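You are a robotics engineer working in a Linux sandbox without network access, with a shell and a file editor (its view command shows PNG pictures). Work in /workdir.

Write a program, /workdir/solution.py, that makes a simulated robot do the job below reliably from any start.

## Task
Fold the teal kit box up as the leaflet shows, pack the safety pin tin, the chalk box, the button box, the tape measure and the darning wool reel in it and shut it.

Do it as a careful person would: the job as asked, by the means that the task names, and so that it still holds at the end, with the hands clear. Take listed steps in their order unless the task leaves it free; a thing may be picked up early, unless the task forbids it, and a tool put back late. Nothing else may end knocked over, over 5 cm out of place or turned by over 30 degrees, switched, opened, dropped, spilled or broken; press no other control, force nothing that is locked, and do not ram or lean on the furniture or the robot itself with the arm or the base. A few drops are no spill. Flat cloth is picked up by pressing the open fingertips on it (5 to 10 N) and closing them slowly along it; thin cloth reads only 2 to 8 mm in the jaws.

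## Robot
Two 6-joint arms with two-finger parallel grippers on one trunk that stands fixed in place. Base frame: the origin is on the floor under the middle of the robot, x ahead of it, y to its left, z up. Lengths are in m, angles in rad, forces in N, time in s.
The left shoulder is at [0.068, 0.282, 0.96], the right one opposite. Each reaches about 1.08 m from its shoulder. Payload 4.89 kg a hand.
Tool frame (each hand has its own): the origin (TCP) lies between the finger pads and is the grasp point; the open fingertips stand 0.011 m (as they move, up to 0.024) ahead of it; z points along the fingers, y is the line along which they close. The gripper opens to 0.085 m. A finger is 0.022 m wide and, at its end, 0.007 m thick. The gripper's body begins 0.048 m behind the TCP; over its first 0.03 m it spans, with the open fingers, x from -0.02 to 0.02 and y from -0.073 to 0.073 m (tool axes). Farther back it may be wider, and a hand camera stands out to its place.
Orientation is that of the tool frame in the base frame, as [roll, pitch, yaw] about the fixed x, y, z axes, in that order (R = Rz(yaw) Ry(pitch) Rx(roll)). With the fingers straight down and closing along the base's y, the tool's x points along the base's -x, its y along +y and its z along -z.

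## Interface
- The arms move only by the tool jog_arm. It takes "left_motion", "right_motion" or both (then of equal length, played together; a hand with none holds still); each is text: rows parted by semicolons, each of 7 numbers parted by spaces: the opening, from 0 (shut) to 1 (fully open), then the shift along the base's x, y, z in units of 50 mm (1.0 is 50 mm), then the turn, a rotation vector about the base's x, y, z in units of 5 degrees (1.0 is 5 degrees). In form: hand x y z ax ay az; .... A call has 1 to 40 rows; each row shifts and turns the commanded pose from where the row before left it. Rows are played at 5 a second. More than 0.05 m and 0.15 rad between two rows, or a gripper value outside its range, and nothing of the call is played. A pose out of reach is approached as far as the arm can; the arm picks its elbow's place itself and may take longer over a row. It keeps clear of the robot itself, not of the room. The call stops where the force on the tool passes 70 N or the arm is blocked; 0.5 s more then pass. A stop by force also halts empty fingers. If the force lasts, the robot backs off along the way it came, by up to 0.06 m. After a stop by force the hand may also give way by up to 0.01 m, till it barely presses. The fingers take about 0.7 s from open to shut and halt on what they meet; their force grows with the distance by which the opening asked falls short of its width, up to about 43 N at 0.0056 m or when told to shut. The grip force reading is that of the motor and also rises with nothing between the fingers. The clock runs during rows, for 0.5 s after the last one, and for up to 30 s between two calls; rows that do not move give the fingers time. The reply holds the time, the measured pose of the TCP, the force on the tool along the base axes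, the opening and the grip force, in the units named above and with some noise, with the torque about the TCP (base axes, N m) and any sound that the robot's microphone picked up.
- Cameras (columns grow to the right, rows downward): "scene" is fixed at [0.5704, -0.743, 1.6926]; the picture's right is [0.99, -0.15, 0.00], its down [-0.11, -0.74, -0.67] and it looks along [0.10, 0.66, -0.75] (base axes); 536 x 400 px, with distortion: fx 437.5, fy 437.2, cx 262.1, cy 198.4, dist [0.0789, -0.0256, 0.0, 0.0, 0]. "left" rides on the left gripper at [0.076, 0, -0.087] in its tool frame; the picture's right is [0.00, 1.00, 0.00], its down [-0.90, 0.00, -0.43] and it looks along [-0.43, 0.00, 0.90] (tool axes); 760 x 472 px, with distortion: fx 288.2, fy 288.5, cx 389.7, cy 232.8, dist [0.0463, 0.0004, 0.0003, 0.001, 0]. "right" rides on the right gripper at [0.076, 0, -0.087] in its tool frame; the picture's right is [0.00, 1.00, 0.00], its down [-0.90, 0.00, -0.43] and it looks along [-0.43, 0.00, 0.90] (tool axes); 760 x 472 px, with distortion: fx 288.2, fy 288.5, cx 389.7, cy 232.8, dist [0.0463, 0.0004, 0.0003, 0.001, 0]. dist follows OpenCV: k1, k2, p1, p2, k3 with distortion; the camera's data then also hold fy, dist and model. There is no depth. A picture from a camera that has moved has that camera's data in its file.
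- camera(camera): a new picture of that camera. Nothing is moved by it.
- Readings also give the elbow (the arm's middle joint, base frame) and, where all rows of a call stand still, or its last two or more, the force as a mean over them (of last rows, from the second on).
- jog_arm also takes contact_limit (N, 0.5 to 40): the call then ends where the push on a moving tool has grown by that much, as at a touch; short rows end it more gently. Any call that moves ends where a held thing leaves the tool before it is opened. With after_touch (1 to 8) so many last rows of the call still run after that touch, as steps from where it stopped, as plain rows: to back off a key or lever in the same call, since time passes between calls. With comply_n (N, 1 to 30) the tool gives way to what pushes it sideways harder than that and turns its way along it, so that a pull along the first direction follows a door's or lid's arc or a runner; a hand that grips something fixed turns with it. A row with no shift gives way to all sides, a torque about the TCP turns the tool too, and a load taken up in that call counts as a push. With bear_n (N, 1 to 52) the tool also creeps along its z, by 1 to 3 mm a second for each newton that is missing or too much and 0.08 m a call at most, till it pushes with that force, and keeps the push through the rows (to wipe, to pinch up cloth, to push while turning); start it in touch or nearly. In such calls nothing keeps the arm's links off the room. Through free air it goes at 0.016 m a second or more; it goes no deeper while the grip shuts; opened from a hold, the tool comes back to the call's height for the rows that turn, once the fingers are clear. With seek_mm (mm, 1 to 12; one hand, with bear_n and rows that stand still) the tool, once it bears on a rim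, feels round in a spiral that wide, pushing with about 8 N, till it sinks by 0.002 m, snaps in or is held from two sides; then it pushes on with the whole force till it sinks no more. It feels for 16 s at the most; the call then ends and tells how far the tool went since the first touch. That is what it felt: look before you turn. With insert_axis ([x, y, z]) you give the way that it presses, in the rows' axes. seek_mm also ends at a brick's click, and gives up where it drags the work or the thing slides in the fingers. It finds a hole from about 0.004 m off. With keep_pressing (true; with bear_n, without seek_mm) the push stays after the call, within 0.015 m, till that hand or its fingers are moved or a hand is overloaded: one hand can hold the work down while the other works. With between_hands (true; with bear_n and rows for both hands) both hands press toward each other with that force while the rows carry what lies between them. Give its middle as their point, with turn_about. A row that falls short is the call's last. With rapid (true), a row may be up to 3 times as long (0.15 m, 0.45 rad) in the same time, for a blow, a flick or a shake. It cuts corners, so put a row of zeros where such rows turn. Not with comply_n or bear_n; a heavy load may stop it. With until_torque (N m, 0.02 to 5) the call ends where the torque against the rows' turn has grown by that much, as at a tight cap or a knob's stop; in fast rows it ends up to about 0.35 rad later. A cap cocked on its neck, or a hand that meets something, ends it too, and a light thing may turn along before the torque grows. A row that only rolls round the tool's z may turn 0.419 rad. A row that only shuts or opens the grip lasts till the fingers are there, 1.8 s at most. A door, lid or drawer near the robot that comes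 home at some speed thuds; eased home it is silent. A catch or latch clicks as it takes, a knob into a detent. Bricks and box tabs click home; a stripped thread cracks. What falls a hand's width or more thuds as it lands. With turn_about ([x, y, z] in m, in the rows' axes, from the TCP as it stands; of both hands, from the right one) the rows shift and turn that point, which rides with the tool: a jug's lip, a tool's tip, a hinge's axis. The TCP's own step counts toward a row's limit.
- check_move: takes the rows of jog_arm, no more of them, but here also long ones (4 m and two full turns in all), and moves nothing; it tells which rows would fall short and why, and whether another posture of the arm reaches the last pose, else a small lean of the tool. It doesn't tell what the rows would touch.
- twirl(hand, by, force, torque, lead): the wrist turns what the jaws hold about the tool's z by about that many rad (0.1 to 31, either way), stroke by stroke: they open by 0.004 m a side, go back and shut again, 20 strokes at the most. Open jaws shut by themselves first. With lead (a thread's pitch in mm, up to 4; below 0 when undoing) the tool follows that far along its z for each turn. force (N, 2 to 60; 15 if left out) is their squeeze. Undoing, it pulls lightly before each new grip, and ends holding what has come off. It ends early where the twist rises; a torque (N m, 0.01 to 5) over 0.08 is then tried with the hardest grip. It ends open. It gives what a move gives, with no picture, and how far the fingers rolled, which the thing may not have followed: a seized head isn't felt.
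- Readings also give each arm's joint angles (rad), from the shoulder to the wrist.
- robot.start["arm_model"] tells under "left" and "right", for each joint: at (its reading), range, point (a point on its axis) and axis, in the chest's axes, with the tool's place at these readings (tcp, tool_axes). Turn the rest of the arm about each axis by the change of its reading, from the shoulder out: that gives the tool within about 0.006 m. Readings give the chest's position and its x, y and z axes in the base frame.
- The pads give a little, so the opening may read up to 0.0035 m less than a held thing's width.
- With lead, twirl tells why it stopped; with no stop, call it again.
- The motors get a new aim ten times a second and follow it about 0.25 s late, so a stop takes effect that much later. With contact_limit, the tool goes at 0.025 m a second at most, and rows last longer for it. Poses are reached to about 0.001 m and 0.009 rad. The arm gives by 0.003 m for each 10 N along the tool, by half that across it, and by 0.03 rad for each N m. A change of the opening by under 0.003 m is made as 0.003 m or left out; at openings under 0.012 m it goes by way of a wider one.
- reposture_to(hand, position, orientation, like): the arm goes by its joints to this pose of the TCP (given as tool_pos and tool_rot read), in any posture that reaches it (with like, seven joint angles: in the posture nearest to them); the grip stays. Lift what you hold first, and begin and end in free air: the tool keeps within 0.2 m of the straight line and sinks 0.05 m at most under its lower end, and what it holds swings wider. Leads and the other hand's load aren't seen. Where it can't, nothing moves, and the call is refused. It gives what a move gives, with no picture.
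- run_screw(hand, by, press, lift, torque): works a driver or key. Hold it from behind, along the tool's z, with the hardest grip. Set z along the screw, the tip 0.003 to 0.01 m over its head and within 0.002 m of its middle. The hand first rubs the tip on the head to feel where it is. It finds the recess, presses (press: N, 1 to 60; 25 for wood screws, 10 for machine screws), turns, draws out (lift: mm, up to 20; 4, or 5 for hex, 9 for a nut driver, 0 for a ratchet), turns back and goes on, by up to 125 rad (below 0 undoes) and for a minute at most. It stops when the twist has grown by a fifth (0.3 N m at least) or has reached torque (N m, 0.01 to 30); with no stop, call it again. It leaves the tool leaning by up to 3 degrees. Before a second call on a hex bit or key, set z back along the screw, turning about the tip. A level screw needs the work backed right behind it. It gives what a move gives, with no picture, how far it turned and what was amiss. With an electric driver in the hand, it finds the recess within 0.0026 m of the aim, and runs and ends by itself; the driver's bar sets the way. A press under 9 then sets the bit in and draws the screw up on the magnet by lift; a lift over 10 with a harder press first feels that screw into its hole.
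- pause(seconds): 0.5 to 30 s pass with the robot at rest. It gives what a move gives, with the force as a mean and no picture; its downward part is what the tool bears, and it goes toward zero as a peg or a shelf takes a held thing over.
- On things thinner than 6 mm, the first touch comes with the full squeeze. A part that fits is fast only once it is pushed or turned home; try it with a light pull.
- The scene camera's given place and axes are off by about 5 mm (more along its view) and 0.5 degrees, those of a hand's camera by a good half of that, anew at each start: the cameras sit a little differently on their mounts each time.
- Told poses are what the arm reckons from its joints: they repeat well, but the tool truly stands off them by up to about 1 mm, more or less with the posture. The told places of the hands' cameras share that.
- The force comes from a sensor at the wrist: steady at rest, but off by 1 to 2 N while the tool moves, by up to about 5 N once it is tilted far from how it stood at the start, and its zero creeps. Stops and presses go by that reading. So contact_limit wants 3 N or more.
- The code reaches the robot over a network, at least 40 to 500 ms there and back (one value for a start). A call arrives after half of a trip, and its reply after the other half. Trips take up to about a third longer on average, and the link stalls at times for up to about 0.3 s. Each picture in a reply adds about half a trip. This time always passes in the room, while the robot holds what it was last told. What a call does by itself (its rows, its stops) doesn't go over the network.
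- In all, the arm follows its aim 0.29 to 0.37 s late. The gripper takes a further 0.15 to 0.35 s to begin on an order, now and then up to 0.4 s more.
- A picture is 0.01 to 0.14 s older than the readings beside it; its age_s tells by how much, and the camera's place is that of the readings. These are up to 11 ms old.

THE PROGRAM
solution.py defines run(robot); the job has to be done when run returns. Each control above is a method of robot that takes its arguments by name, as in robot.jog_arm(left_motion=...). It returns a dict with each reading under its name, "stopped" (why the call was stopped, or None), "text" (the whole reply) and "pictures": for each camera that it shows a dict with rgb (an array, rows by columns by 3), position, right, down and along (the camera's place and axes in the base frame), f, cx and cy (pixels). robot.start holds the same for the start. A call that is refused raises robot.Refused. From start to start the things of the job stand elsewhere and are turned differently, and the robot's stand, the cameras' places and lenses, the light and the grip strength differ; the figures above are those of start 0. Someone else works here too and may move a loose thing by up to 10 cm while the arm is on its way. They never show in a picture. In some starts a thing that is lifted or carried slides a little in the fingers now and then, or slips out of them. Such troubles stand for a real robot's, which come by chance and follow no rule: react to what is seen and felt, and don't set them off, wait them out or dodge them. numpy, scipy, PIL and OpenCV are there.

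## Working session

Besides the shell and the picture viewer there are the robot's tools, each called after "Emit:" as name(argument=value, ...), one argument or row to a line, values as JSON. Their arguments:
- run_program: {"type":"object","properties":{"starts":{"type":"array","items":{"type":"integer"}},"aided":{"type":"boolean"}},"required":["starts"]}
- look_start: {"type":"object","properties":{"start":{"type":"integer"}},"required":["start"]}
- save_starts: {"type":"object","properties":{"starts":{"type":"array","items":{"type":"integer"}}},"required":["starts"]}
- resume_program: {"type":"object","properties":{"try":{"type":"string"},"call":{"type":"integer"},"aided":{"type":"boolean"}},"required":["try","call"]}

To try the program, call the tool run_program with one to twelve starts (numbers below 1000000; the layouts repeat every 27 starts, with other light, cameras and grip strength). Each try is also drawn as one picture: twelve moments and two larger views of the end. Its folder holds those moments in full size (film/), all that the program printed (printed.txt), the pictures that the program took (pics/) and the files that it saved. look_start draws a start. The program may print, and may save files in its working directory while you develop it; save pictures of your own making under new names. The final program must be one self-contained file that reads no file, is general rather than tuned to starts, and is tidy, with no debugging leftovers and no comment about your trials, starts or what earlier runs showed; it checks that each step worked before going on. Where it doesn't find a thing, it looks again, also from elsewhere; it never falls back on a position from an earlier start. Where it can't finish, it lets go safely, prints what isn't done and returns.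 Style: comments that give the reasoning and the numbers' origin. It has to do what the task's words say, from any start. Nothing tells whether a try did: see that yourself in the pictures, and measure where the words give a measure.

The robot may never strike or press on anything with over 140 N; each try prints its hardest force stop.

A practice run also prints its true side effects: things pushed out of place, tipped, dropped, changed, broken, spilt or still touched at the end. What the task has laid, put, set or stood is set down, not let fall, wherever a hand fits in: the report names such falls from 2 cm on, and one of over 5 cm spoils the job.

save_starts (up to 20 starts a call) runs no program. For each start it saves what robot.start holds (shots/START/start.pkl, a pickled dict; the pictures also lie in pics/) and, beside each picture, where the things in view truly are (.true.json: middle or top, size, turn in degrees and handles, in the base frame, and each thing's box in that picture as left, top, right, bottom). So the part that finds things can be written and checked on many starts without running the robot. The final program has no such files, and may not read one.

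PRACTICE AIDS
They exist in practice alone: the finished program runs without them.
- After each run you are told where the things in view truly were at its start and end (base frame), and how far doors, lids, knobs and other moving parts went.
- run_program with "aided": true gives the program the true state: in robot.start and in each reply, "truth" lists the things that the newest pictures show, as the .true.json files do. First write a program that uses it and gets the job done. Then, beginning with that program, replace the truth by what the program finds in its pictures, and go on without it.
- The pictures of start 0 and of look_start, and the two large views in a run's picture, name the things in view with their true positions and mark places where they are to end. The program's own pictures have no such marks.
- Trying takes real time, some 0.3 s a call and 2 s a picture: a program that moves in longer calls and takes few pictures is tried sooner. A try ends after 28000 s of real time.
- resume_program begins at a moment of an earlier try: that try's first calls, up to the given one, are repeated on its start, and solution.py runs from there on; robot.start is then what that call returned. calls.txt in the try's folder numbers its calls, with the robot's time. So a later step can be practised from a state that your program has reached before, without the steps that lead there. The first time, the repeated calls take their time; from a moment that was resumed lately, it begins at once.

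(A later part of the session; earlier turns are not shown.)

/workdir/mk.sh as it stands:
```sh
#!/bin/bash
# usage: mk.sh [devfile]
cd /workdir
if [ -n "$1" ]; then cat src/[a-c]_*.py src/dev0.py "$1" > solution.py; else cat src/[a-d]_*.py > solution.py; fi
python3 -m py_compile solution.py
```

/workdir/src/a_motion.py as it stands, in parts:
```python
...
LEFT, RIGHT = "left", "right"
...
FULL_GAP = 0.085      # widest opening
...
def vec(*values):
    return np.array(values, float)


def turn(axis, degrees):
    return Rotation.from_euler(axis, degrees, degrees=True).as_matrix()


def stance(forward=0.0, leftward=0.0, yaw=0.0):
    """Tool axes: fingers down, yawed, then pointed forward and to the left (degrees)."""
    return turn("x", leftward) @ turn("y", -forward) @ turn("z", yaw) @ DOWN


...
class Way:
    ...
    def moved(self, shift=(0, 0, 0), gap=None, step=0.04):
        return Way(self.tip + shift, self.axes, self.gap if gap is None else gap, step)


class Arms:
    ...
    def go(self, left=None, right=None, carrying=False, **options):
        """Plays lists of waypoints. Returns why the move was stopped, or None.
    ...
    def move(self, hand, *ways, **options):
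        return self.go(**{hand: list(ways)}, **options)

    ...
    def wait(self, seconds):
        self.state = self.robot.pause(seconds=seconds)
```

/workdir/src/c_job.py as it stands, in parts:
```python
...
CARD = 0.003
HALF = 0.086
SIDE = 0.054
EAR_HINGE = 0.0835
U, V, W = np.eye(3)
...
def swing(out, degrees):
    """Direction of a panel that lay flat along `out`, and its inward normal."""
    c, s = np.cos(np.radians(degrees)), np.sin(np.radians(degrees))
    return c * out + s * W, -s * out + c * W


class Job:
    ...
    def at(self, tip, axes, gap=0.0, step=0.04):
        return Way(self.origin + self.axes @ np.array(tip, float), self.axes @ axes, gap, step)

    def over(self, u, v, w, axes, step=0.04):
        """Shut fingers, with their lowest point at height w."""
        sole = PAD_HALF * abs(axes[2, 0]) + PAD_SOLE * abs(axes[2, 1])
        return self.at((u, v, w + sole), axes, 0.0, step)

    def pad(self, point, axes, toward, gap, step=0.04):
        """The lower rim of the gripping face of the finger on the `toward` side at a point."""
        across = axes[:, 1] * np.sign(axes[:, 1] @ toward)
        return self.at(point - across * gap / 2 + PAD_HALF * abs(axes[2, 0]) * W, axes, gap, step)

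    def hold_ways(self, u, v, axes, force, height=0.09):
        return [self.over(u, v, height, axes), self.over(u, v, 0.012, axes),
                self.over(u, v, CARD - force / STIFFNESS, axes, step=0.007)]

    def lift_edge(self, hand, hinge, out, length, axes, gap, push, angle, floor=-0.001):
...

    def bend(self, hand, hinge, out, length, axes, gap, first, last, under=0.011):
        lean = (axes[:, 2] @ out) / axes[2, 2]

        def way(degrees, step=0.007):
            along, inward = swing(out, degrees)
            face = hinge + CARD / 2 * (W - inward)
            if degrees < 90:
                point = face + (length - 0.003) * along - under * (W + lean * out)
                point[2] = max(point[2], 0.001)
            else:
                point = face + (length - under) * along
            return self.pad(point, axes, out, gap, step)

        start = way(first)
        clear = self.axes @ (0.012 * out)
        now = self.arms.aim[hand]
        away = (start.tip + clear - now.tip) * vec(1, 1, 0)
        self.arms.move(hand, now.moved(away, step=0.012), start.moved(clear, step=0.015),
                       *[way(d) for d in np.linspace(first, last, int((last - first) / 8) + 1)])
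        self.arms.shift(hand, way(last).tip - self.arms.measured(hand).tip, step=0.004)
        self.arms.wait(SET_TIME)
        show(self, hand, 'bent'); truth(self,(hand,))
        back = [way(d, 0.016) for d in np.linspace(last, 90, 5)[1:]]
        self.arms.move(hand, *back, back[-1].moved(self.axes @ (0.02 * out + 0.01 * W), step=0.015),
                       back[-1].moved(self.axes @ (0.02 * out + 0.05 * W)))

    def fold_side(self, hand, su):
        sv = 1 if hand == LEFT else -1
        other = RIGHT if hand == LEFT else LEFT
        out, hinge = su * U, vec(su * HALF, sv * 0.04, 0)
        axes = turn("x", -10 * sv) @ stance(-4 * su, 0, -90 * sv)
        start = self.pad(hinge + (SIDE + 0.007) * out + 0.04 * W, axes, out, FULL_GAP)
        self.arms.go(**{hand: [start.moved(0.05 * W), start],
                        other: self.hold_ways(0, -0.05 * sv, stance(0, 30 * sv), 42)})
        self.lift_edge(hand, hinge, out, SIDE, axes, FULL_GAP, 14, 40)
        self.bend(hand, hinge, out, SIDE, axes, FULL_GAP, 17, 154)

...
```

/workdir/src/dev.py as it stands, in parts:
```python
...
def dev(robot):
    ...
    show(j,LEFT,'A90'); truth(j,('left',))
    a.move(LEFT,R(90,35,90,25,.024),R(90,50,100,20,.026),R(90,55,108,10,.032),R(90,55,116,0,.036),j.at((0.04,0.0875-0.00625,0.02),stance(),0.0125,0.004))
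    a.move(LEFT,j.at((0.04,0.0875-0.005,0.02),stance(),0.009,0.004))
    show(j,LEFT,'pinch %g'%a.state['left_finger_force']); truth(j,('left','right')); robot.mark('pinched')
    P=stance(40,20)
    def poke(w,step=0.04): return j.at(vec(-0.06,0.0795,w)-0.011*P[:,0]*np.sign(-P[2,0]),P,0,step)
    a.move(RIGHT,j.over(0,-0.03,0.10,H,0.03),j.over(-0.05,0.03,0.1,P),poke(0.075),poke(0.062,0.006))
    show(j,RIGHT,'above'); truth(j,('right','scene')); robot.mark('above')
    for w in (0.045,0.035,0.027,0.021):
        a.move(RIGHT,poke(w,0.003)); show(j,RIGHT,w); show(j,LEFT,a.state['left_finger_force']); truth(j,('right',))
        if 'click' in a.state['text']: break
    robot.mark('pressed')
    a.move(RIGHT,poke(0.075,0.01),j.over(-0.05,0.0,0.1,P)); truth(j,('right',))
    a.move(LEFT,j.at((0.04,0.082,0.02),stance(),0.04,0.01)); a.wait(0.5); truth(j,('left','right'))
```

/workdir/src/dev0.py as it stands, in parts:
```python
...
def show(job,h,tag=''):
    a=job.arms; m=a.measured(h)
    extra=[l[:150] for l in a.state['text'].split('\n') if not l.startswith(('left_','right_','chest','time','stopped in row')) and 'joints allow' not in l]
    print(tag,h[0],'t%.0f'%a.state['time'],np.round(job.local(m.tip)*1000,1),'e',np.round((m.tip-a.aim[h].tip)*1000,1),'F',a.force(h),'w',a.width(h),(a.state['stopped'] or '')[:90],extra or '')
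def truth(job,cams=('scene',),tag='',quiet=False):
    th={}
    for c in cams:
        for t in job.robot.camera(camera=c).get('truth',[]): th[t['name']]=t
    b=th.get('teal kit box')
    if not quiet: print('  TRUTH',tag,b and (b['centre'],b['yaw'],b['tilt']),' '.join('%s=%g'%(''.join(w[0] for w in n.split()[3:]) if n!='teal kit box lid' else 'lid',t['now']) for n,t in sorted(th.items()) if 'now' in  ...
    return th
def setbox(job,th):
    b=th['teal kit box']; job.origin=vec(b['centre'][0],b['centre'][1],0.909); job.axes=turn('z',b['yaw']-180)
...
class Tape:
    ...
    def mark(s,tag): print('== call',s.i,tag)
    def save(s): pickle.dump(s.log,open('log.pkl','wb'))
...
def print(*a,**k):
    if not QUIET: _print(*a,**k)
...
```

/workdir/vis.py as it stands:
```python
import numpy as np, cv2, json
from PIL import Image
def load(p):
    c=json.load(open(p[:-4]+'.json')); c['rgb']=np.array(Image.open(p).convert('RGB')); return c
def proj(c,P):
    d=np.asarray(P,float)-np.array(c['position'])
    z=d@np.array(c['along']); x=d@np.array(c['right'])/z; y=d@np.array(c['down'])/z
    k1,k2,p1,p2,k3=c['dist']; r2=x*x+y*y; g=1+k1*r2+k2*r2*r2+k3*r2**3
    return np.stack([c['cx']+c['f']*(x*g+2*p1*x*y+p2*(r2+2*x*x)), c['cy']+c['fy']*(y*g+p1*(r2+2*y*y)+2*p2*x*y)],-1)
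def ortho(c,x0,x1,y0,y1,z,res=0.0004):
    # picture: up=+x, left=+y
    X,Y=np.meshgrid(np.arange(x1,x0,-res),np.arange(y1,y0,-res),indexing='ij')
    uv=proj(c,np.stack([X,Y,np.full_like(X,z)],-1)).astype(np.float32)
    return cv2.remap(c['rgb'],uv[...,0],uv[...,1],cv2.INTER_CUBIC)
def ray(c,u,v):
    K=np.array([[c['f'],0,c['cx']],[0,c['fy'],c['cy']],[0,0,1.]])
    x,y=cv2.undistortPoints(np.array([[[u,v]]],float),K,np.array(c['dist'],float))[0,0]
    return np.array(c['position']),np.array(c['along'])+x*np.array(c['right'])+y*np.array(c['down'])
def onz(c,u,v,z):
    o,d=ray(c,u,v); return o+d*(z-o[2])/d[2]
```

Emit:
resume_program(
  try="033_start0",
  call=56,
  aided=true,
)

```text
start 0: the program ran to its end; ended at 153 s after 19 calls; force stops 0; side effects: none; picture: runs/035_start0/film.png
truly, at the start (base frame, m): teal kit box middle [0.715, 0.031, 0.91], turned 180.0 degrees; safety pin tin middle [0.715, 0.325, 0.918], turned -86.0 degrees; teal kit box inside top [0.715, 0.03, 0.912], turned 180.0 degrees; chalk box middle [0.63, 0.325, 0.917], turned -93.0 degrees; button box middle [0.67, -0.405, 0.918], turned -85.0 degrees; tape measure middle [0.8, 0.325, 0.918], turned -90.0 degrees; darning wool reel middle [0.77, -0.405, 0.919], turned -90.0 degrees; teal kit box right lid wing middle [0.612, -0.193, 0.91], turned to 0.0 degrees (shut 90.0, open 0.0); teal kit box right back ear middle [0.602, -0.081, 0.91], turned to 0.0 degrees (shut 90.0, open 0.0); teal kit box lid middle [0.715, -0.19, 0.91], turned to 0.0 degrees (shut 90.0, open 0.0); teal kit box back wall middle [0.715, -0.082, 0.91], turned to -0.0 degrees (shut 90.0, open 0.0); teal kit box right side middle [0.602, 0.031, 0.91], turned to -0.0 degrees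 (shut 90.0, open 0.0); teal kit box right front ear middle [0.602, 0.144, 0.91], turned to -0.0 degrees (shut 90.0, open 0.0); black project board middle [0.715, -0.04, 0.904], turned -90.0 degrees; teal kit box lid flap middle [0.715, -0.293, 0.91], turned to 0.0 degrees (shut 90.0, open 0.0); teal kit box inner wall middle [0.715, 0.204, 0.91], turned to -0.0 degrees (shut 90.0, open 0.0)
truly, at the end (base frame, m): teal kit box middle [0.676, 0.029, 0.91], turned -178.0 degrees; safety pin tin middle [0.716, 0.325, 0.918], turned -86.0 degrees; teal kit box inside top [0.676, 0.028, 0.912], turned -178.0 degrees; chalk box middle [0.631, 0.325, 0.917], turned -93.0 degrees; button box middle [0.671, -0.405, 0.918], turned -85.0 degrees; tape measure middle [0.801, 0.325, 0.918], turned -90.0 degrees; darning wool reel middle [0.77, -0.405, 0.919], turned -90.0 degrees; teal kit box inner wall middle [0.674, 0.109, 0.939], turned to 99.3 degrees (shut 90.0, open 0.0); teal kit box front wall middle [0.673, 0.116, 0.937], turned to 89.6 degrees (shut 90.0, open 0.0); teal kit box wall top middle [0.674, 0.113, 0.964], turned to 79.8 degrees (shut 90.0, open 0.0); teal kit box right front ear middle [0.616, 0.111, 0.938], turned to 89.6 degrees (shut 90.0, open 0.0); teal kit box left side middle [0.763, 0.032, 0.937], turned to 88.8 degrees (shut 90.0, open 0.0); teal kit box right side middle [0.589, 0.026, 0.937], turned to 88.8 degrees (shut 90.0, open 0.0); teal kit box right back ear middle [0.621, -0.06, 0.938], turned to 82.5 degrees (shut 90.0, open 0.0); black project board middle [0.716, -0.04, 0.904], turned -90.0 degrees; teal kit box left back ear middle [0.737, -0.056, 0.938], turned to 81.9 degrees (shut 90.0, open 0.0)
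truly, parts that move: teal kit box right lid wing turns from 90 (shut) to 0 (open) degrees: 0 at the start, 0 to 0 on the way, 0 at the end; teal kit box right back ear turns from 90 (shut) to 0 (open) degrees: 0 at the start, 0 to 82.5 on the way, 82.5 at the end; teal kit box lid turns from 90 (shut) to 0 (open) degrees: 0 at the start, 0 to 0 on the way, 0 at the end; teal kit box back wall turns from 90 (shut) to 0 (open) degrees: -0 at the start, -0 to 0.1 on the way, 0 at the end; teal kit box right side turns from 90 (shut) to 0 (open) degrees: -0 at the start, -0 to 88.8 on the way, 88.8 at the end; teal kit box right front ear turns from 90 (shut) to 0 (open) degrees: -0 at the start, -0 to 90 on the way, 89.6 at the end; teal kit box lid flap turns from 90 (shut) to 0 (open) degrees: 0 at the start, 0 to 0 on the way, 0 at the end; teal kit box inner wall turns from 90 (shut) to 0 (open) degrees: -0 at the start, -0 to 119.5 on the way, 99.3 at the end
  TRUTH  ([0.674, 0.029, 0.91], -178.0, 0) bw=0 fw=-0 iw=15.7 lbe=81.9 ls=86.9 rbe=82.5 rs=85.1 wt=8.1
== call 57 curled
A90 l t136 [38.5 73.3 57.1] e [-1.6  0.2  2.6] F [0.  2.8 3.5] w 0.0328  
  TRUTH  ([0.674, 0.03, 0.91], -178.0, 0) bw=0.1 fw=90.8 iw=38.1 lbe=81.9 lfe=95.5 ls=84.6 rbe=82.5 wt=41.3
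pinch 4 l t142 [38.5 82.3 19.9] e [-1.5 -0.2 -0.1] F [-3.7  1.2 -1.4] w 0.0101  
  TRUTH  ([0.675, 0.03, 0.91], -178.0, 0) bw=0 fw=90.4 iw=119.3 lbe=81.9 lfe=90 ls=88 rbe=82.5 rs=88 wt=58.7
== call 64 pinched
above r t146 [-50.9  77.7  68.3] e [ 0.6  0.7 -0.4] F [-0.8  0.7  0. ] w 0.0  
  TRUTH  ([0.676, 0.029, 0.911], -178.0, 0) fw=90.5 iw=119.4 lbe=81.9 ls=88 rbe=82.5 rfe=90 rs=88 wt=58.9
== call 67 above
0.045 r t148 [-51.2  77.   62.3] e [ 0.4 -0.1 10.6] F [-0.7 -1.9 20.7] w 0.0  ['heard: click, click']
2.1 l t148 [40.4 82.6 19.8] e [ 0.4  0.2 -0.2] F [ 1.9  1.  -1.8] w 0.0097  ['heard: click, click']
  TRUTH  ([0.676, 0.029, 0.91], -178.0, 0) fw=89.6 iw=99.2 lbe=81.9 ls=88.8 rbe=82.5 rfe=89.6 rs=88.8 wt=81.2
== call 69 pressed
  TRUTH  ([0.676, 0.029, 0.91], -178.0, 0) fw=89.6 iw=99.2 lbe=81.9 ls=88.8 rbe=82.5 rfe=89.6 rs=88.8 wt=81.2
  TRUTH  ([0.676, 0.029, 0.91], -178.0, 0) fw=89.6 iw=99.3 lbe=81.9 ls=88.8 rbe=82.5 rfe=89.6 rs=88.8 wt=79.8
== call 75 end
```

```bash
cd /workdir
python3 - <<'E'
s=open('src/dev.py').read()
s=s.replace("""    for w in (0.045,0.035,0.027,0.021):
""","""    for w in (0.045,0.035,0.030):
""").replace("        if 'click' in a.state['text']: break\n","").replace("    robot.mark('pressed')\n","    a.wait(2); robot.mark('pressed')\n")
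open('src/dev.py','w').write(s)
import json,glob,numpy as np
th={}
for f in glob.glob('shots/*/pics/*.true.json'):
    d=json.load(open(f)); d=d if isinstance(d,list) else d.get('things',d)
    b=[t for t in d if t['name']=='teal kit box']
    if not b: continue
    for t in d:
        if 'teal' in t['name']:
            th.setdefault(t['name'],[]).append((np.array(t.get('centre',t.get('top')))-np.array(b[0]['centre']),t.get('size')))
for n,l in sorted(th.items()): print(n,np.round(np.mean([x[0] for x in l],0)*1000,1),l[0][1],len(l))
E
./mk.sh src/dev.py
```

```text
teal kit box [0. 0. 0.] [0.173, 0.173, 0.003] 81
teal kit box back wall [   0.  -113.4    0. ] None 57
teal kit box front wall [  0.  113.6   0. ] None 36
teal kit box inner wall [1.000e-01 1.727e+02 0.000e+00] None 54
teal kit box inside [ 0.  -1.4  2. ] [0.146, 0.136] 81
teal kit box left back ear [ 114. -112.    0.] None 3
teal kit box left front ear [113.  112.7   0. ] None 9
teal kit box left lid wing [ 103.  -224.3    0. ] None 24
teal kit box lid [  -0.  -221.3    0. ] None 72
teal kit box lid flap [ 1.000e-01 -3.243e+02  0.000e+00] None 54
teal kit box right back ear [-113.  -112.4    0. ] None 81
teal kit box right front ear [-113.   112.7    0. ] None 78
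teal kit box right lid wing [-103.  -224.4    0. ] None 81
teal kit box right side [-113.    0.    0.] None 78
teal kit box wall top [1.000e-01 1.436e+02 0.000e+00] None 48
```

Emit:
resume_program(
  try="033_start3",
  call=57,
  aided=true,
)

```text
start 3: the program ran to its end; ended at 190 s after 24 calls; force stops 0; side effects: none; picture: runs/036_start3/film.png
truly, at the start (base frame, m): teal kit box middle [0.765, 0.081, 0.91], turned 180.0 degrees; safety pin tin middle [0.765, 0.375, 0.918], turned -86.0 degrees; teal kit box inside top [0.765, 0.08, 0.912], turned 180.0 degrees; chalk box middle [0.68, 0.375, 0.917], turned -93.0 degrees; button box middle [0.72, -0.355, 0.918], turned -85.0 degrees; tape measure middle [0.85, 0.375, 0.918], turned -90.0 degrees; darning wool reel middle [0.82, -0.355, 0.919], turned -90.0 degrees; teal kit box right front ear middle [0.652, 0.194, 0.91], turned to -0.0 degrees (shut 90.0, open 0.0); teal kit box inner wall middle [0.765, 0.254, 0.91], turned to -0.0 degrees (shut 90.0, open 0.0); teal kit box wall top middle [0.765, 0.225, 0.91], turned to -0.0 degrees (shut 90.0, open 0.0); teal kit box front wall middle [0.765, 0.195, 0.91], turned to -0.0 degrees (shut 90.0, open 0.0); teal kit box right side middle [0.652, 0.081, 0.91], turned to -0.0 degrees (shut 90.0, open 0.0); teal kit box right lid wing middle [0.662, -0.143, 0.91], turned to 0.0 degrees (shut 90.0, open 0.0); teal kit box right back ear middle [0.652, -0.031, 0.91], turned to 0.0 degrees (shut 90.0, open 0.0); teal kit box lid middle [0.765, -0.14, 0.91], turned to 0.0 degrees (shut 90.0, open 0.0); teal kit box back wall middle [0.765, -0.032, 0.91], turned to -0.0 degrees (shut 90.0, open 0.0)
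truly, at the end (base frame, m): teal kit box middle [0.723, 0.08, 0.91], turned -179.0 degrees; safety pin tin middle [0.766, 0.375, 0.918], turned -86.0 degrees; teal kit box inside top [0.723, 0.078, 0.912], turned -179.0 degrees; chalk box middle [0.681, 0.375, 0.917], turned -93.0 degrees; button box middle [0.721, -0.355, 0.918], turned -85.0 degrees; tape measure middle [0.851, 0.375, 0.918], turned -90.0 degrees; darning wool reel middle [0.821, -0.355, 0.919], turned -90.0 degrees; teal kit box front wall middle [0.722, 0.167, 0.937], turned to 89.5 degrees (shut 90.0, open 0.0); teal kit box wall top middle [0.722, 0.163, 0.963], turned to 92.8 degrees (shut 90.0, open 0.0); teal kit box inner wall middle [0.722, 0.16, 0.937], turned to 86.4 degrees (shut 90.0, open 0.0); teal kit box left side middle [0.809, 0.081, 0.937], turned to 89.7 degrees (shut 90.0, open 0.0); teal kit box right side middle [0.636, 0.079, 0.937], turned to 89.7 degrees (shut 90.0, open 0.0); teal kit box right back ear middle [0.666, -0.007, 0.937], turned to 84.3 degrees (shut 90.0, open 0.0); black project board middle [0.766, 0.01, 0.904], turned -90.0 degrees; teal kit box left back ear middle [0.781, -0.005, 0.937], turned to 84.9 degrees (shut 90.0, open 0.0); teal kit box back wall middle [0.724, -0.033, 0.91], turned to -0.0 degrees (shut 90.0, open 0.0)
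truly, parts that move: teal kit box right front ear turns from 90 (shut) to 0 (open) degrees: -0 at the start, -49.4 to 146.2 on the way, 89.6 at the end; teal kit box inner wall turns from 90 (shut) to 0 (open) degrees: -0 at the start, -0 to 123 on the way, 86.4 at the end; teal kit box wall top turns from 90 (shut) to 0 (open) degrees: -0 at the start, -0 to 94.2 on the way, 92.8 at the end; teal kit box front wall turns from 90 (shut) to 0 (open) degrees: -0 at the start, -0 to 90.5 on the way, 89.5 at the end; teal kit box right side turns from 90 (shut) to 0 (open) degrees: -0 at the start, -0 to 152.2 on the way, 89.7 at the end; teal kit box right lid wing turns from 90 (shut) to 0 (open) degrees: 0 at the start, 0 to 0 on the way, 0 at the end; teal kit box right back ear turns from 90 (shut) to 0 (open) degrees: 0 at the start, -49.4 to 145.9 on the way, 84.3 at the end; teal kit box lid turns from 90 (shut) to 0 (open) degrees: 0 at the start, 0 to 0 on the way, 0 at the end
  TRUTH  ([0.722, 0.08, 0.91], -179.0, 0) bw=0 fw=-0 iw=23.1 lbe=84.9 ls=88.3 rbe=84.3 rs=85.7 wt=3
== call 58 curled
A90 l t158 [39.4 74.  57.3] e [-0.6  0.9  2.9] F [-0.1  2.6  5.1] w 0.0323  
  TRUTH  ([0.722, 0.08, 0.91], -179.0, 0) bw=0 fw=90.5 iw=56.3 lbe=84.9 lfe=90.1 ls=87.2 rbe=84.3 wt=28.8
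pinch 10.3 l t166 [39.5 83.2 19.7] e [-0.5  0.7 -0.3] F [-2.7  0.3  0.6] w 0.0097  
  TRUTH  ([0.722, 0.081, 0.91], -179.0, 0) bw=0 fw=90.5 iw=120.6 lbe=84.9 lfe=90 ls=87.8 rbe=84.3 wt=58.6
== call 65 pinched
above r t171 [-50.9  77.   67.3] e [ 0.7 -0.1 -1.3] F [ 3.  -2.2 -0.3] w 0.0  
  TRUTH  ([0.723, 0.08, 0.91], -179.0, 0) fw=90.5 iw=119.5 lbe=84.9 lfe=90 ls=87.9 rbe=84.3 rfe=90 rs=87.9 wt=60
== call 68 above
0.045 r t174 [-50.9  77.1  65.1] e [ 0.6  0.  13.5] F [ 2.6 -3.3 22.2] w 0.0  
8.6 l t174 [40.4 82.9 19.5] e [ 0.3  0.4 -0.5] F [1.9 0.3 0.4] w 0.0092  
  TRUTH  ([0.723, 0.08, 0.911], -179.0, 0) fw=90.4 iw=118.5 lbe=84.9 ls=88 rbe=84.3 rfe=90 rs=88 wt=61
0.035 r t177 [-51.2  76.6  63. ] e [ 0.4 -0.5 21.3] F [ 0.5 -6.9 34.9] w 0.0  ['heard: click, click']
9.6 l t177 [40.4 83.  19.4] e [ 0.4  0.6 -0.6] F [2.5 1.6 0.4] w 0.0097  ['heard: click, click']
  TRUTH  ([0.723, 0.08, 0.911], -179.0, 0) fw=90 iw=98.2 lbe=84.9 ls=88.9 rbe=84.3 rfe=89.6 rs=88.9 wt=82.2
0.03 r t179 [-51.1  76.4  61.8] e [ 0.5 -0.6 25.2] F [ 1.6 -7.4 42.1] w 0.0  
10.0 l t179 [40.3 83.  19.3] e [ 0.3  0.5 -0.7] F [2.8 1.9 0.2] w 0.0097  
  TRUTH  ([0.722, 0.08, 0.911], -179.0, 1) fw=90.1 iw=90.3 lbe=84.9 ls=89.2 rbe=84.3 rfe=89.7 rs=89.2 wt=90.3
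== call 75 pressed
  TRUTH  ([0.722, 0.08, 0.911], -180.0, 0) bw=0.1 fw=89.6 iw=86.3 lbe=84.9 ls=89.7 rbe=84.3 rs=89.7 wt=94.2
  TRUTH  ([0.723, 0.08, 0.91], -179.0, 0) bw=-0 fw=89.5 iw=86.4 lbe=84.9 ls=89.7 rbe=84.3 rs=89.7 wt=92.8
== call 81 end
```

```bash
cd /workdir
python3 - <<'E'
from vis import *
c=load('start0/pics/000_right.png')
cx,cy=.715,.031
im=ortho(c,cx-.15,cx+.15,cy-.37,cy-.06,.912,0.0003).copy()
def px(u,v): return (int(round((-.06-v)/.0003)),int(round((.15-u)/.0003)))
for u in (-.1255,-.082,.082,.1255): cv2.line(im,px(u,-.06),px(u,-.10),(255,0,0),1); cv2.line(im,px(u,-.34),px(u,-.37),(255,0,0),1); cv2.circle(im,px(u,-.23),2,(255,0,0),-1)
for v in (-.0865,-.1403,-.3023,-.3463): cv2.circle(im,px(0,v),2,(255,0,0),-1)
Image.fromarray(np.clip(im*1.6,0,255).astype(np.uint8)).save('v/a.png')
E
```

```text
(no output)
```

View /workdir/v/a.png

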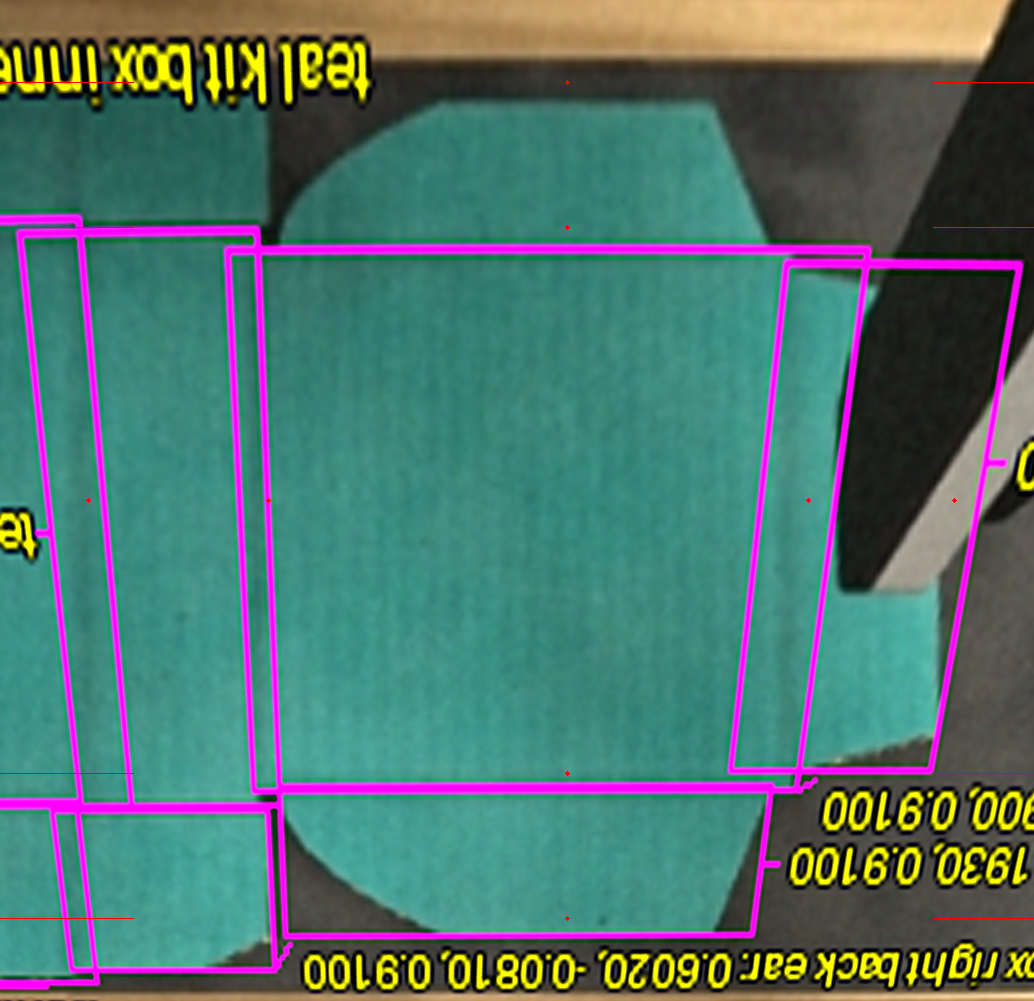

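```bash
cd /workdir && python3 - <<'E'
s=open('src/c_job.py').read()
s=s.replace("HALF = 0.086\nSIDE = 0.054\n","HALF = 0.0865\nSIDE = 0.0535\nWALL = 0.054\nLID = 0.162\nLID_HALF = 0.081\nTUCK = 0.044\n")
s=s.replace("""        def way(degrees, step=0.007):
            along, inward = swing(out, degrees)
""","""        def way(degrees, step=0.007):
            gap = np.interp(degrees, (60, 120), (FULL_GAP, 0.04))
            along, inward = swing(out, degrees)
""").replace("def bend(self, hand, hinge, out, length, axes, gap, first, last, under=0.011):","def bend(self, hand, hinge, out, length, axes, first, last, under=0.011):")
s=s.replace("self.bend(hand, hinge, out, SIDE, axes, FULL_GAP, 17, 154)","self.bend(hand, hinge, out, SIDE, axes, 17, 154)")
s+='''
    def touch(self, point, push, axes, step=0.012):
        """Shut fingers that just touch a face at a point; `push` points into the face."""
        corners = [sign * back * axes[:, 1] - up * axes[:, 2]
                   for back, up in FINGER_END for sign in (1, -1)]
        return self.at(point - max(corners, key=lambda corner: corner @ push), axes, 0.0, step)

    def fold_tuck(self, hinge, out, axes, last, left=None):
        start = self.pad(hinge + (TUCK + 0.007) * out + 0.04 * W, axes, out, FULL_GAP)
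        self.arms.go(left, [start.moved(0.04 * W), start])
        self.lift_edge(RIGHT, hinge, out, TUCK, axes, FULL_GAP, 16, 40)
        show(self, RIGHT, 'lifted'); truth(self,(RIGHT,))
        self.bend(RIGHT, hinge, out, TUCK, axes, 17, last)

    def fold_tucks(self):
        arms = self.arms
        arms.go([arms.aim[LEFT].moved(0.08 * W)], [self.over(-0.03, -0.2, 0.12, stance())])
        self.fold_tuck(vec(0, -HALF - WALL - LID, 0), -V, stance(0, 4), 180,
                       self.hold_ways(0, -0.18, stance(0, -30), 45))
        for su in (1, -1):
            self.fold_tuck(vec(su * LID_HALF, -0.255, 0), su * U,
                           turn("x", 10) @ stance(-4 * su, 0, 90), 150)

    def lid_way(self, wall, lid, reach, lean, step=0.012):
        along, inward = swing(-V, wall + lid)
        crease = vec(0, -HALF, CARD / 2) + WALL * swing(-V, wall)[0]
        return self.touch(crease + reach * along - CARD / 2 * inward, inward, stance(0, lean), step)

    def lift_lid(self):
        arms = self.arms
        hinge = vec(0, -HALF, CARD / 2)

        def way(degrees, gap, back=0.0, step=0.025):
            spin, axes = turn("x", -degrees), stance(0, 35, 90)
            tip = vec(-LID_HALF, -0.235, 0.016) - back * axes[:, 2]
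            return self.at(hinge + spin @ (tip - hinge), spin @ axes, gap, step)

        arms.go([arms.aim[LEFT].moved(0.1 * W), *self.hold_ways(0, -0.02, stance(0, -20), 15)],
                [way(0, 0.04, 0.07), way(0, 0.03)])
        arms.move(RIGHT, way(0, 0.0, step=0.04))
        show(self, RIGHT, 'pinched')
        arms.move(RIGHT, *[way(d, 0.0) for d in range(5, 61, 5)])
        show(self, RIGHT, 'lifted'); truth(self,(RIGHT,'scene'))
        arms.move(RIGHT, *[way(d, 0.0) for d in range(55, 29, -5)], way(30, 0.03, step=0.04),
                  way(30, 0.03), way(30, 0.03), way(30, 0.03, 0.07))
        truth(self,(RIGHT,'scene'))

    def raise_back_wall(self):
        start = self.lid_way(10, 0, 0.15, 60)
        behind = start.moved(self.axes @ (-0.04 * V))
        self.arms.move(RIGHT, behind.moved(0.1 * W), behind, start,
                       *[self.lid_way(d, 5, 0.148, 60, 0.025) for d in range(15, 66, 10)],
                       self.lid_way(78, 5, 0.08, 60, 0.02), self.lid_way(91, 10, 0.04, 60))
'''
open('src/c_job.py','w').write(s)
open('src/dev.py','w').write('''RESUME=[]
def dev(robot):
    j=Job(robot); a=j.arms
    setbox(j,truth(j,('left',)))
    j.fold_tucks(); setbox(j,truth(j,('right','scene'))); robot.mark('tucks')
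    j.lift_lid(); robot.mark('lifted')
    j.raise_back_wall(); show(j,RIGHT,'up'); a.wait(2); truth(j,('right','scene','left'))
    a.move(RIGHT,j.lid_way(75,0,0.1,60,.02),j.lid_way(60,0,0.15,60,.02),j.lid_way(30,0,0.15,60,.02)); truth(j,('right','scene','left'))
''')
E
./mk.sh src/dev.py; tail -5 runs/035_start0/calls.txt
```

```text
71 150.5 s camera
72 152.1 s jog_arm
73 153.1 s pause
74 153.2 s camera
75 153.3 s camera
```

Emit:
resume_program(
  try="036_start3",
  call=79,
  aided=true,
)

```text
start 3: the program ran to its end; ended at 299 s after 52 calls; force stops 0; side effects: kit box is still touched; picture: runs/037_start3/film.png
truly, at the start (base frame, m): teal kit box middle [0.765, 0.081, 0.91], turned 180.0 degrees; safety pin tin middle [0.765, 0.375, 0.918], turned -86.0 degrees; teal kit box inside top [0.765, 0.08, 0.912], turned 180.0 degrees; chalk box middle [0.68, 0.375, 0.917], turned -93.0 degrees; button box middle [0.72, -0.355, 0.918], turned -85.0 degrees; tape measure middle [0.85, 0.375, 0.918], turned -90.0 degrees; darning wool reel middle [0.82, -0.355, 0.919], turned -90.0 degrees; teal kit box right front ear middle [0.652, 0.194, 0.91], turned to -0.0 degrees (shut 90.0, open 0.0); teal kit box inner wall middle [0.765, 0.254, 0.91], turned to -0.0 degrees (shut 90.0, open 0.0); teal kit box wall top middle [0.765, 0.225, 0.91], turned to -0.0 degrees (shut 90.0, open 0.0); teal kit box front wall middle [0.765, 0.195, 0.91], turned to -0.0 degrees (shut 90.0, open 0.0); teal kit box right side middle [0.652, 0.081, 0.91], turned to -0.0 degrees (shut 90.0, open 0.0); teal kit box right lid wing middle [0.662, -0.143, 0.91], turned to 0.0 degrees (shut 90.0, open 0.0); teal kit box right back ear middle [0.652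, -0.031, 0.91], turned to 0.0 degrees (shut 90.0, open 0.0); teal kit box lid middle [0.765, -0.14, 0.91], turned to 0.0 degrees (shut 90.0, open 0.0); teal kit box back wall middle [0.765, -0.032, 0.91], turned to -0.0 degrees (shut 90.0, open 0.0)
truly, at the end (base frame, m): teal kit box middle [0.726, 0.08, 0.91], turned -179.0 degrees; safety pin tin middle [0.766, 0.375, 0.918], turned -86.0 degrees; teal kit box inside top [0.726, 0.078, 0.912], turned -179.0 degrees; chalk box middle [0.681, 0.375, 0.917], turned -93.0 degrees; teal kit box lid flap middle [0.731, -0.156, 1.061], turned to 101.9 degrees (shut 90.0, open 0.0); black project board middle [0.766, 0.01, 0.904], turned -90.0 degrees; teal kit box right side middle [0.639, 0.078, 0.937], turned to 89.5 degrees (shut 90.0, open 0.0); teal kit box left side middle [0.812, 0.082, 0.937], turned to 89.7 degrees (shut 90.0, open 0.0); teal kit box inner wall middle [0.724, 0.16, 0.937], turned to 86.5 degrees (shut 90.0, open 0.0); teal kit box right back ear middle [0.67, -0.006, 0.937], turned to 85.7 degrees (shut 90.0, open 0.0); teal kit box left back ear middle [0.785, -0.004, 0.937], turned to 85.9 degrees (shut 90.0, open 0.0); teal kit box lid middle [0.73, -0.111, 0.996], turned to -0.0 degrees (shut 90.0, open 0.0); teal kit box back wall middle [0.728, -0.027, 0.927], turned to 39.3 degrees (shut 90.0, open 0.0); teal kit box wall top middle [0.724, 0.164, 0.963], turned to 92.7 degrees (shut 90.0, open 0.0); teal kit box right lid wing middle [0.647, -0.102, 1.014], turned to 86.8 degrees (shut 90.0, open 0.0); teal kit box left lid wing middle [0.813, -0.098, 1.014], turned to 87.0 degrees (shut 90.0, open 0.0)
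truly, parts that move: teal kit box right front ear turns from 90 (shut) to 0 (open) degrees: -0 at the start, -0 to 90 on the way, 89.6 at the end; teal kit box inner wall turns from 90 (shut) to 0 (open) degrees: -0 at the start, -0 to 123 on the way, 86.5 at the end; teal kit box wall top turns from 90 (shut) to 0 (open) degrees: -0 at the start, -0 to 94.2 on the way, 92.7 at the end; teal kit box front wall turns from 90 (shut) to 0 (open) degrees: -0 at the start, -0 to 90.5 on the way, 89.5 at the end; teal kit box right side turns from 90 (shut) to 0 (open) degrees: -0 at the start, -0 to 89.7 on the way, 89.5 at the end; teal kit box right lid wing turns from 90 (shut) to 0 (open) degrees: 0 at the start, 0 to 148.3 on the way, 86.8 at the end; teal kit box right back ear turns from 90 (shut) to 0 (open) degrees: 0 at the start, 0 to 90 on the way, 85.7 at the end; teal kit box lid turns from 90 (shut) to 0 (open) degrees: 0 at the start, 0 to 10.1 on the way, -0 at the end
  TRUTH  ([0.723, 0.08, 0.91], -179.0, 0) fw=89.5 iw=86.4 lfe=89.6 ls=89.7 rbe=84.3 rfe=89.6 rs=89.7 wt=92.8
lifted r t202 [   0.4 -296.3   28.8] e [ 0.5 -4.6  0.7] F [ -0.6 -10.    2.6] w 0.085  
  TRUTH  ([0.723, 0.08, 0.91], -179.0, 0) bw=-0 lbe=84.9 llw=0.1 lid=0 lf=35.9 rbe=84.3 rlw=0.1 rs=89.7
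bent r t214 [   1.1 -251.1    8.1] e [ 2.  -2.3  8.1] F [ 0.1 -5.6 17.2] w 0.0411  
  TRUTH  ([0.724, 0.08, 0.91], -179.0, 0) bw=-0 lbe=84.8 llw=0.1 lid=0 lf=172 rbe=84.3 rlw=0.1 rs=89.7
lifted r t227 [  73.8 -256.4   31.4] e [ 3.6 -0.8  1.5] F [10.1  0.5  1.7] w 0.085  
  TRUTH  ([0.724, 0.08, 0.91], -179.0, 0) bw=-0 lbe=84.8 llw=36.5 lid=0 lf=101.9 rbe=84.3 rlw=0.1 rs=89.7
bent r t238 [  32.9 -255.3   22.4] e [1.5 0.1 2.2] F [ 0.8 -0.1  3.5] w 0.0405  
  TRUTH  ([0.724, 0.08, 0.91], -179.0, 0) bw=-0 lbe=84.8 llw=149.3 lid=0.1 lf=101.9 rbe=84.3 rlw=0.1 rs=89.7
lifted r t249 [ -73.7 -256.2   30.7] e [-3.5 -0.7  0.8] F [-13.1  -3.6   3.5] w 0.085  
  TRUTH  ([0.724, 0.08, 0.91], -179.0, 0) bw=-0 lbe=84.8 llw=87.1 lid=0 lf=101.9 rbe=84.3 rlw=38.6 rs=89.7
bent r t260 [ -33.2 -255.2   22.2] e [-0.5  0.2 -0.2] F [-4.3 -0.9  1.8] w 0.0405  
  TRUTH  ([0.725, 0.08, 0.91], -179.0, 0) bw=-0 lbe=84.8 llw=87.1 lid=0 lf=101.9 rbe=84.3 rlw=148.3 rs=89.7
  TRUTH  ([0.725, 0.08, 0.91], -179.0, 0) bw=-0 lbe=84.8 llw=87.1 lid=0.1 lf=101.9 rbe=84.3 rlw=86.8 rs=89.7
== call 34 tucks
pinched r t270 [ -80.4 -235.3   15.5] e [ 0.6 -0.3 -0.5] F [-4.1 -1.3 -0.9] w 0.0029  
lifted r t273 [ -80.6 -148.8  136.9] e [ 0.4 -0.6 -0.5] F [-1.8 -2.3 -1.1] w 0.0029  
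  TRUTH  ([0.725, 0.08, 0.91], -179.0, 0) bw=59.4 iw=86.5 lbe=87.7 ls=89.7 lid=1.2 lf=101.9 rbe=87.6 rlw=90.3 rs=89.5
  TRUTH  ([0.726, 0.08, 0.91], -179.0, 0) bw=18.6 fw=89.5 iw=86.5 lbe=85 ls=89.7 rbe=84.4 rs=89.5 wt=92.7
== call 42 lifted
up r t289 [  1.3 -83.5  92.1] e [ 1.4 -2.   0.6] F [-0.8 -4.8  0.1] w 0.0  
  TRUTH  ([0.726, 0.08, 0.91], -179.0, 0) bw=90.5 fw=89.5 iw=86.5 lbe=90 ls=89.7 lid=10.1 lf=101.9 rbe=90 rlw=86.8 rs=89.5 wt=92.7
  TRUTH  ([0.726, 0.08, 0.91], -179.0, 0) bw=39.3 iw=86.5 lbe=85.9 llw=87 ls=89.7 lid=-0 lf=101.9 rbe=85.7 rlw=86.8 rs=89.5 wt=92.7
== call 52 end
```

```bash
cd /workdir && tail -6 runs/037_start3/calls.txt
cat > src/dev.py <<'E'
RESUME=[]
def dev(robot):
    j=Job(robot); a=j.arms
    setbox(j,truth(j,('left','scene')))
    B=stance(0,-35)
    brace=j.touch(vec(0,HALF+CARD/2,0.04),-V,B,0.008)
    a.move(LEFT,a.aim[LEFT].moved(0.1*W),brace.moved(vec(0,0.02,0.07)),brace.moved(vec(0,0.01,0)),brace)
    robot.mark('braced')
    L=j.lid_way
    for ws in ([L(d,5,.148,60,.025) for d in range(35,66,10)]+[L(78,5,.085,60,.02),L(92,10,.06,60)],
               [L(92,30,.04,55),L(92,45,.04,48)],[L(92,60,.045,40),L(92,72,.05,33)],[L(92,80,.055,28,.005)],[L(92,90,.065,25,.005)]):
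        a.move(RIGHT,*ws); show(j,RIGHT); show(j,LEFT); truth(j,('right','scene','left'))
    a.move(RIGHT,L(90,92,.14,25,.02),L(90,93,.14,25,.005)); show(j,RIGHT); truth(j,('right','scene','left'))
    a.go([brace.moved(vec(0,0.03,0.02)),brace.moved(vec(0,0.08,0.12))],[a.aim[RIGHT].moved(0.03*W,step=.01),a.aim[RIGHT].moved(vec(0,-0.1,0.15))])
    a.wait(3); truth(j,('right','scene','left'))
E
./mk.sh src/dev.py
```

```text
126 293.2 s camera
127 293.7 s camera
128 297.7 s jog_arm
129 298.1 s camera
130 298.6 s camera
131 299.1 s camera
```

Emit:
resume_program(
  try="037_start3",
  call=128,
  aided=true,
)

```text
start 3: the program ran to its end; ended at 333 s after 32 calls; force stops 0; side effects: none; picture: runs/038_start3/film.png
truly, at the start (base frame, m): teal kit box middle [0.765, 0.081, 0.91], turned 180.0 degrees; safety pin tin middle [0.765, 0.375, 0.918], turned -86.0 degrees; teal kit box inside top [0.765, 0.08, 0.912], turned 180.0 degrees; chalk box middle [0.68, 0.375, 0.917], turned -93.0 degrees; button box middle [0.72, -0.355, 0.918], turned -85.0 degrees; tape measure middle [0.85, 0.375, 0.918], turned -90.0 degrees; darning wool reel middle [0.82, -0.355, 0.919], turned -90.0 degrees; teal kit box right front ear middle [0.652, 0.194, 0.91], turned to -0.0 degrees (shut 90.0, open 0.0); teal kit box inner wall middle [0.765, 0.254, 0.91], turned to -0.0 degrees (shut 90.0, open 0.0); teal kit box wall top middle [0.765, 0.225, 0.91], turned to -0.0 degrees (shut 90.0, open 0.0); teal kit box front wall middle [0.765, 0.195, 0.91], turned to -0.0 degrees (shut 90.0, open 0.0); teal kit box right side middle [0.652, 0.081, 0.91], turned to -0.0 degrees (shut 90.0, open 0.0); teal kit box right lid wing middle [0.662, -0.143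, 0.91], turned to 0.0 degrees (shut 90.0, open 0.0); teal kit box right back ear middle [0.652, -0.031, 0.91], turned to 0.0 degrees (shut 90.0, open 0.0); teal kit box lid middle [0.765, -0.14, 0.91], turned to 0.0 degrees (shut 90.0, open 0.0); teal kit box back wall middle [0.765, -0.032, 0.91], turned to -0.0 degrees (shut 90.0, open 0.0)
truly, at the end (base frame, m): teal kit box middle [0.726, 0.079, 0.91], turned -179.0 degrees; safety pin tin middle [0.766, 0.375, 0.918], turned -86.0 degrees; teal kit box inside top [0.726, 0.077, 0.912], turned -179.0 degrees; chalk box middle [0.681, 0.375, 0.917], turned -93.0 degrees; button box middle [0.721, -0.356, 0.918], turned -85.0 degrees; tape measure middle [0.851, 0.375, 0.918], turned -90.0 degrees; darning wool reel middle [0.821, -0.355, 0.919], turned -90.0 degrees; teal kit box lid flap middle [0.727, 0.03, 1.096], turned to 101.5 degrees (shut 90.0, open 0.0); teal kit box lid middle [0.727, -0.014, 1.03], turned to 56.2 degrees (shut 90.0, open 0.0); teal kit box right lid wing middle [0.644, 0.005, 1.027], turned to 86.8 degrees (shut 90.0, open 0.0); teal kit box left lid wing middle [0.81, 0.008, 1.027], turned to 87.1 degrees (shut 90.0, open 0.0); teal kit box wall top middle [0.724, 0.163, 0.963], turned to 92.6 degrees (shut 90.0, open 0.0); teal kit box front wall middle [0.724, 0.166, 0.937], turned to 89.5 degrees (shut 90.0, open 0.0); teal kit box inner wall middle [0.724, 0.159, 0.937], turned to 86.6 degrees (shut 90.0, open 0.0); teal kit box right front ear middle [0.667, 0.161, 0.937], turned to 89.6 degrees (shut 90.0, open 0.0); teal kit box right back ear middle [0.67, -0.007, 0.937], turned to 87.0 degrees (shut 90.0, open 0.0)
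truly, parts that move: teal kit box right front ear turns from 90 (shut) to 0 (open) degrees: -0 at the start, -0 to 89.6 on the way, 89.6 at the end; teal kit box inner wall turns from 90 (shut) to 0 (open) degrees: -0 at the start, -0 to 86.6 on the way, 86.6 at the end; teal kit box wall top turns from 90 (shut) to 0 (open) degrees: -0 at the start, -0 to 92.8 on the way, 92.6 at the end; teal kit box front wall turns from 90 (shut) to 0 (open) degrees: -0 at the start, -0 to 89.6 on the way, 89.5 at the end; teal kit box right side turns from 90 (shut) to 0 (open) degrees: -0 at the start, -0 to 89.7 on the way, 89.5 at the end; teal kit box right lid wing turns from 90 (shut) to 0 (open) degrees: 0 at the start, 0 to 148.3 on the way, 86.8 at the end; teal kit box right back ear turns from 90 (shut) to 0 (open) degrees: 0 at the start, 0 to 90.1 on the way, 87 at the end; teal kit box lid turns from 90 (shut) to 0 (open) degrees: 0 at the start, -0.1 to 92.2 on the way, 56.2 at the end
  TRUTH  ([0.726, 0.08, 0.91], -179.0, 0) bw=39.3 fw=89.5 iw=86.5 lbe=85.9 ls=89.7 lid=-0 lf=101.9 rbe=85.7 rs=89.5 wt=92.7
== call 3 braced
 r t306 [  0.2 -76.2 111.4] e [ 0.2 -0.5  0.4] F [-0.7 -4.6 -0.1] w 0.0  
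 l t306 [-0.4 94.2 20.3] e [-0.4 -0.3 -7.3] F [ 0.   1.2 -0.7] w 0.0  
  TRUTH  ([0.726, 0.08, 0.91], -179.0, 0) bw=90.5 fw=89.5 iw=86.5 lbe=90 llw=87 ls=89.7 lid=13.6 lf=101.9 rbe=90 rlw=86.8 rs=89.5 wt=92.7
 r t310 [  0.1 -55.2  85.8] e [ 0.2 -1.5 -1. ] F [-0.8 -4.9 -0.1] w 0.0  
 l t310 [-0.5 95.  20.4] e [-0.5  0.5 -7.2] F [-0.3  3.2 -0.4] w 0.0  
  TRUTH  ([0.726, 0.08, 0.91], -179.0, 0) bw=90.5 fw=89.6 iw=86.6 lbe=90.1 llw=87.1 lid=47.6 rbe=90.1 rlw=86.8 wt=92.6
 r t313 [  0.7 -34.5  72.6] e [ 0.7 -0.9 -0.3] F [-1.4 -2.4  0.3] w 0.0  
 l t313 [-0.3 94.5 20.4] e [-0.3  0.  -7.2] F [ 0.4  1.5 -0.2] w 0.0  
  TRUTH  ([0.726, 0.08, 0.91], -179.0, 0) bw=90.5 fw=89.5 iw=86.6 lbe=90 llw=87.9 lid=73.9 lf=101.8 rbe=90 rlw=87.8 rs=89.5 wt=92.6
 r t316 [  0.5 -27.1  66. ] e [ 0.5 -0.2 -0.5] F [-1.3 -2.6  0.8] w 0.0  
 l t316 [-0.3 94.4 20.4] e [-0.3 -0.1 -7.2] F [-0.1  1.5 -0.1] w 0.0  
  TRUTH  ([0.726, 0.08, 0.91], -179.0, 0) bw=90.5 fw=89.5 iw=86.6 lid=82.1 lf=101.7 rbe=90 rfe=89.6 rlw=87.9 rs=89.5 wt=92.6
 r t319 [  0.1 -16.3  55.6] e [ 0.1 -0.3 -0.8] F [-0.1 -1.3  1.3] w 0.0  
 l t319 [-0.3 94.3 20.3] e [-0.3 -0.2 -7.3] F [-0.2  0.8 -0.4] w 0.0  
  TRUTH  ([0.726, 0.079, 0.91], -179.0, 0) bw=90.3 fw=89.5 iw=86.6 lid=91.9 lf=101.6 rbe=89.8 rfe=89.6 rlw=88.1 rs=89.5 wt=92.6
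 r t323 [ 0.5 56.6 51.9] e [ 0.5 -0.4  0.5] F [-2.  -2.1  2.6] w 0.0  
  TRUTH  ([0.726, 0.079, 0.91], -179.0, 0) fw=89.5 iw=86.6 ls=89.7 lid=92.2 lf=101.5 rfe=89.6 rlw=88.1 rs=89.5 wt=92.6
  TRUTH  ([0.726, 0.079, 0.91], -179.0, 0) bw=52.1 fw=89.5 iw=86.6 llw=87.1 lid=56.2 lf=101.5 rbe=87 rfe=89.6 rlw=86.8 rs=89.5 wt=92.6
== call 32 end
```

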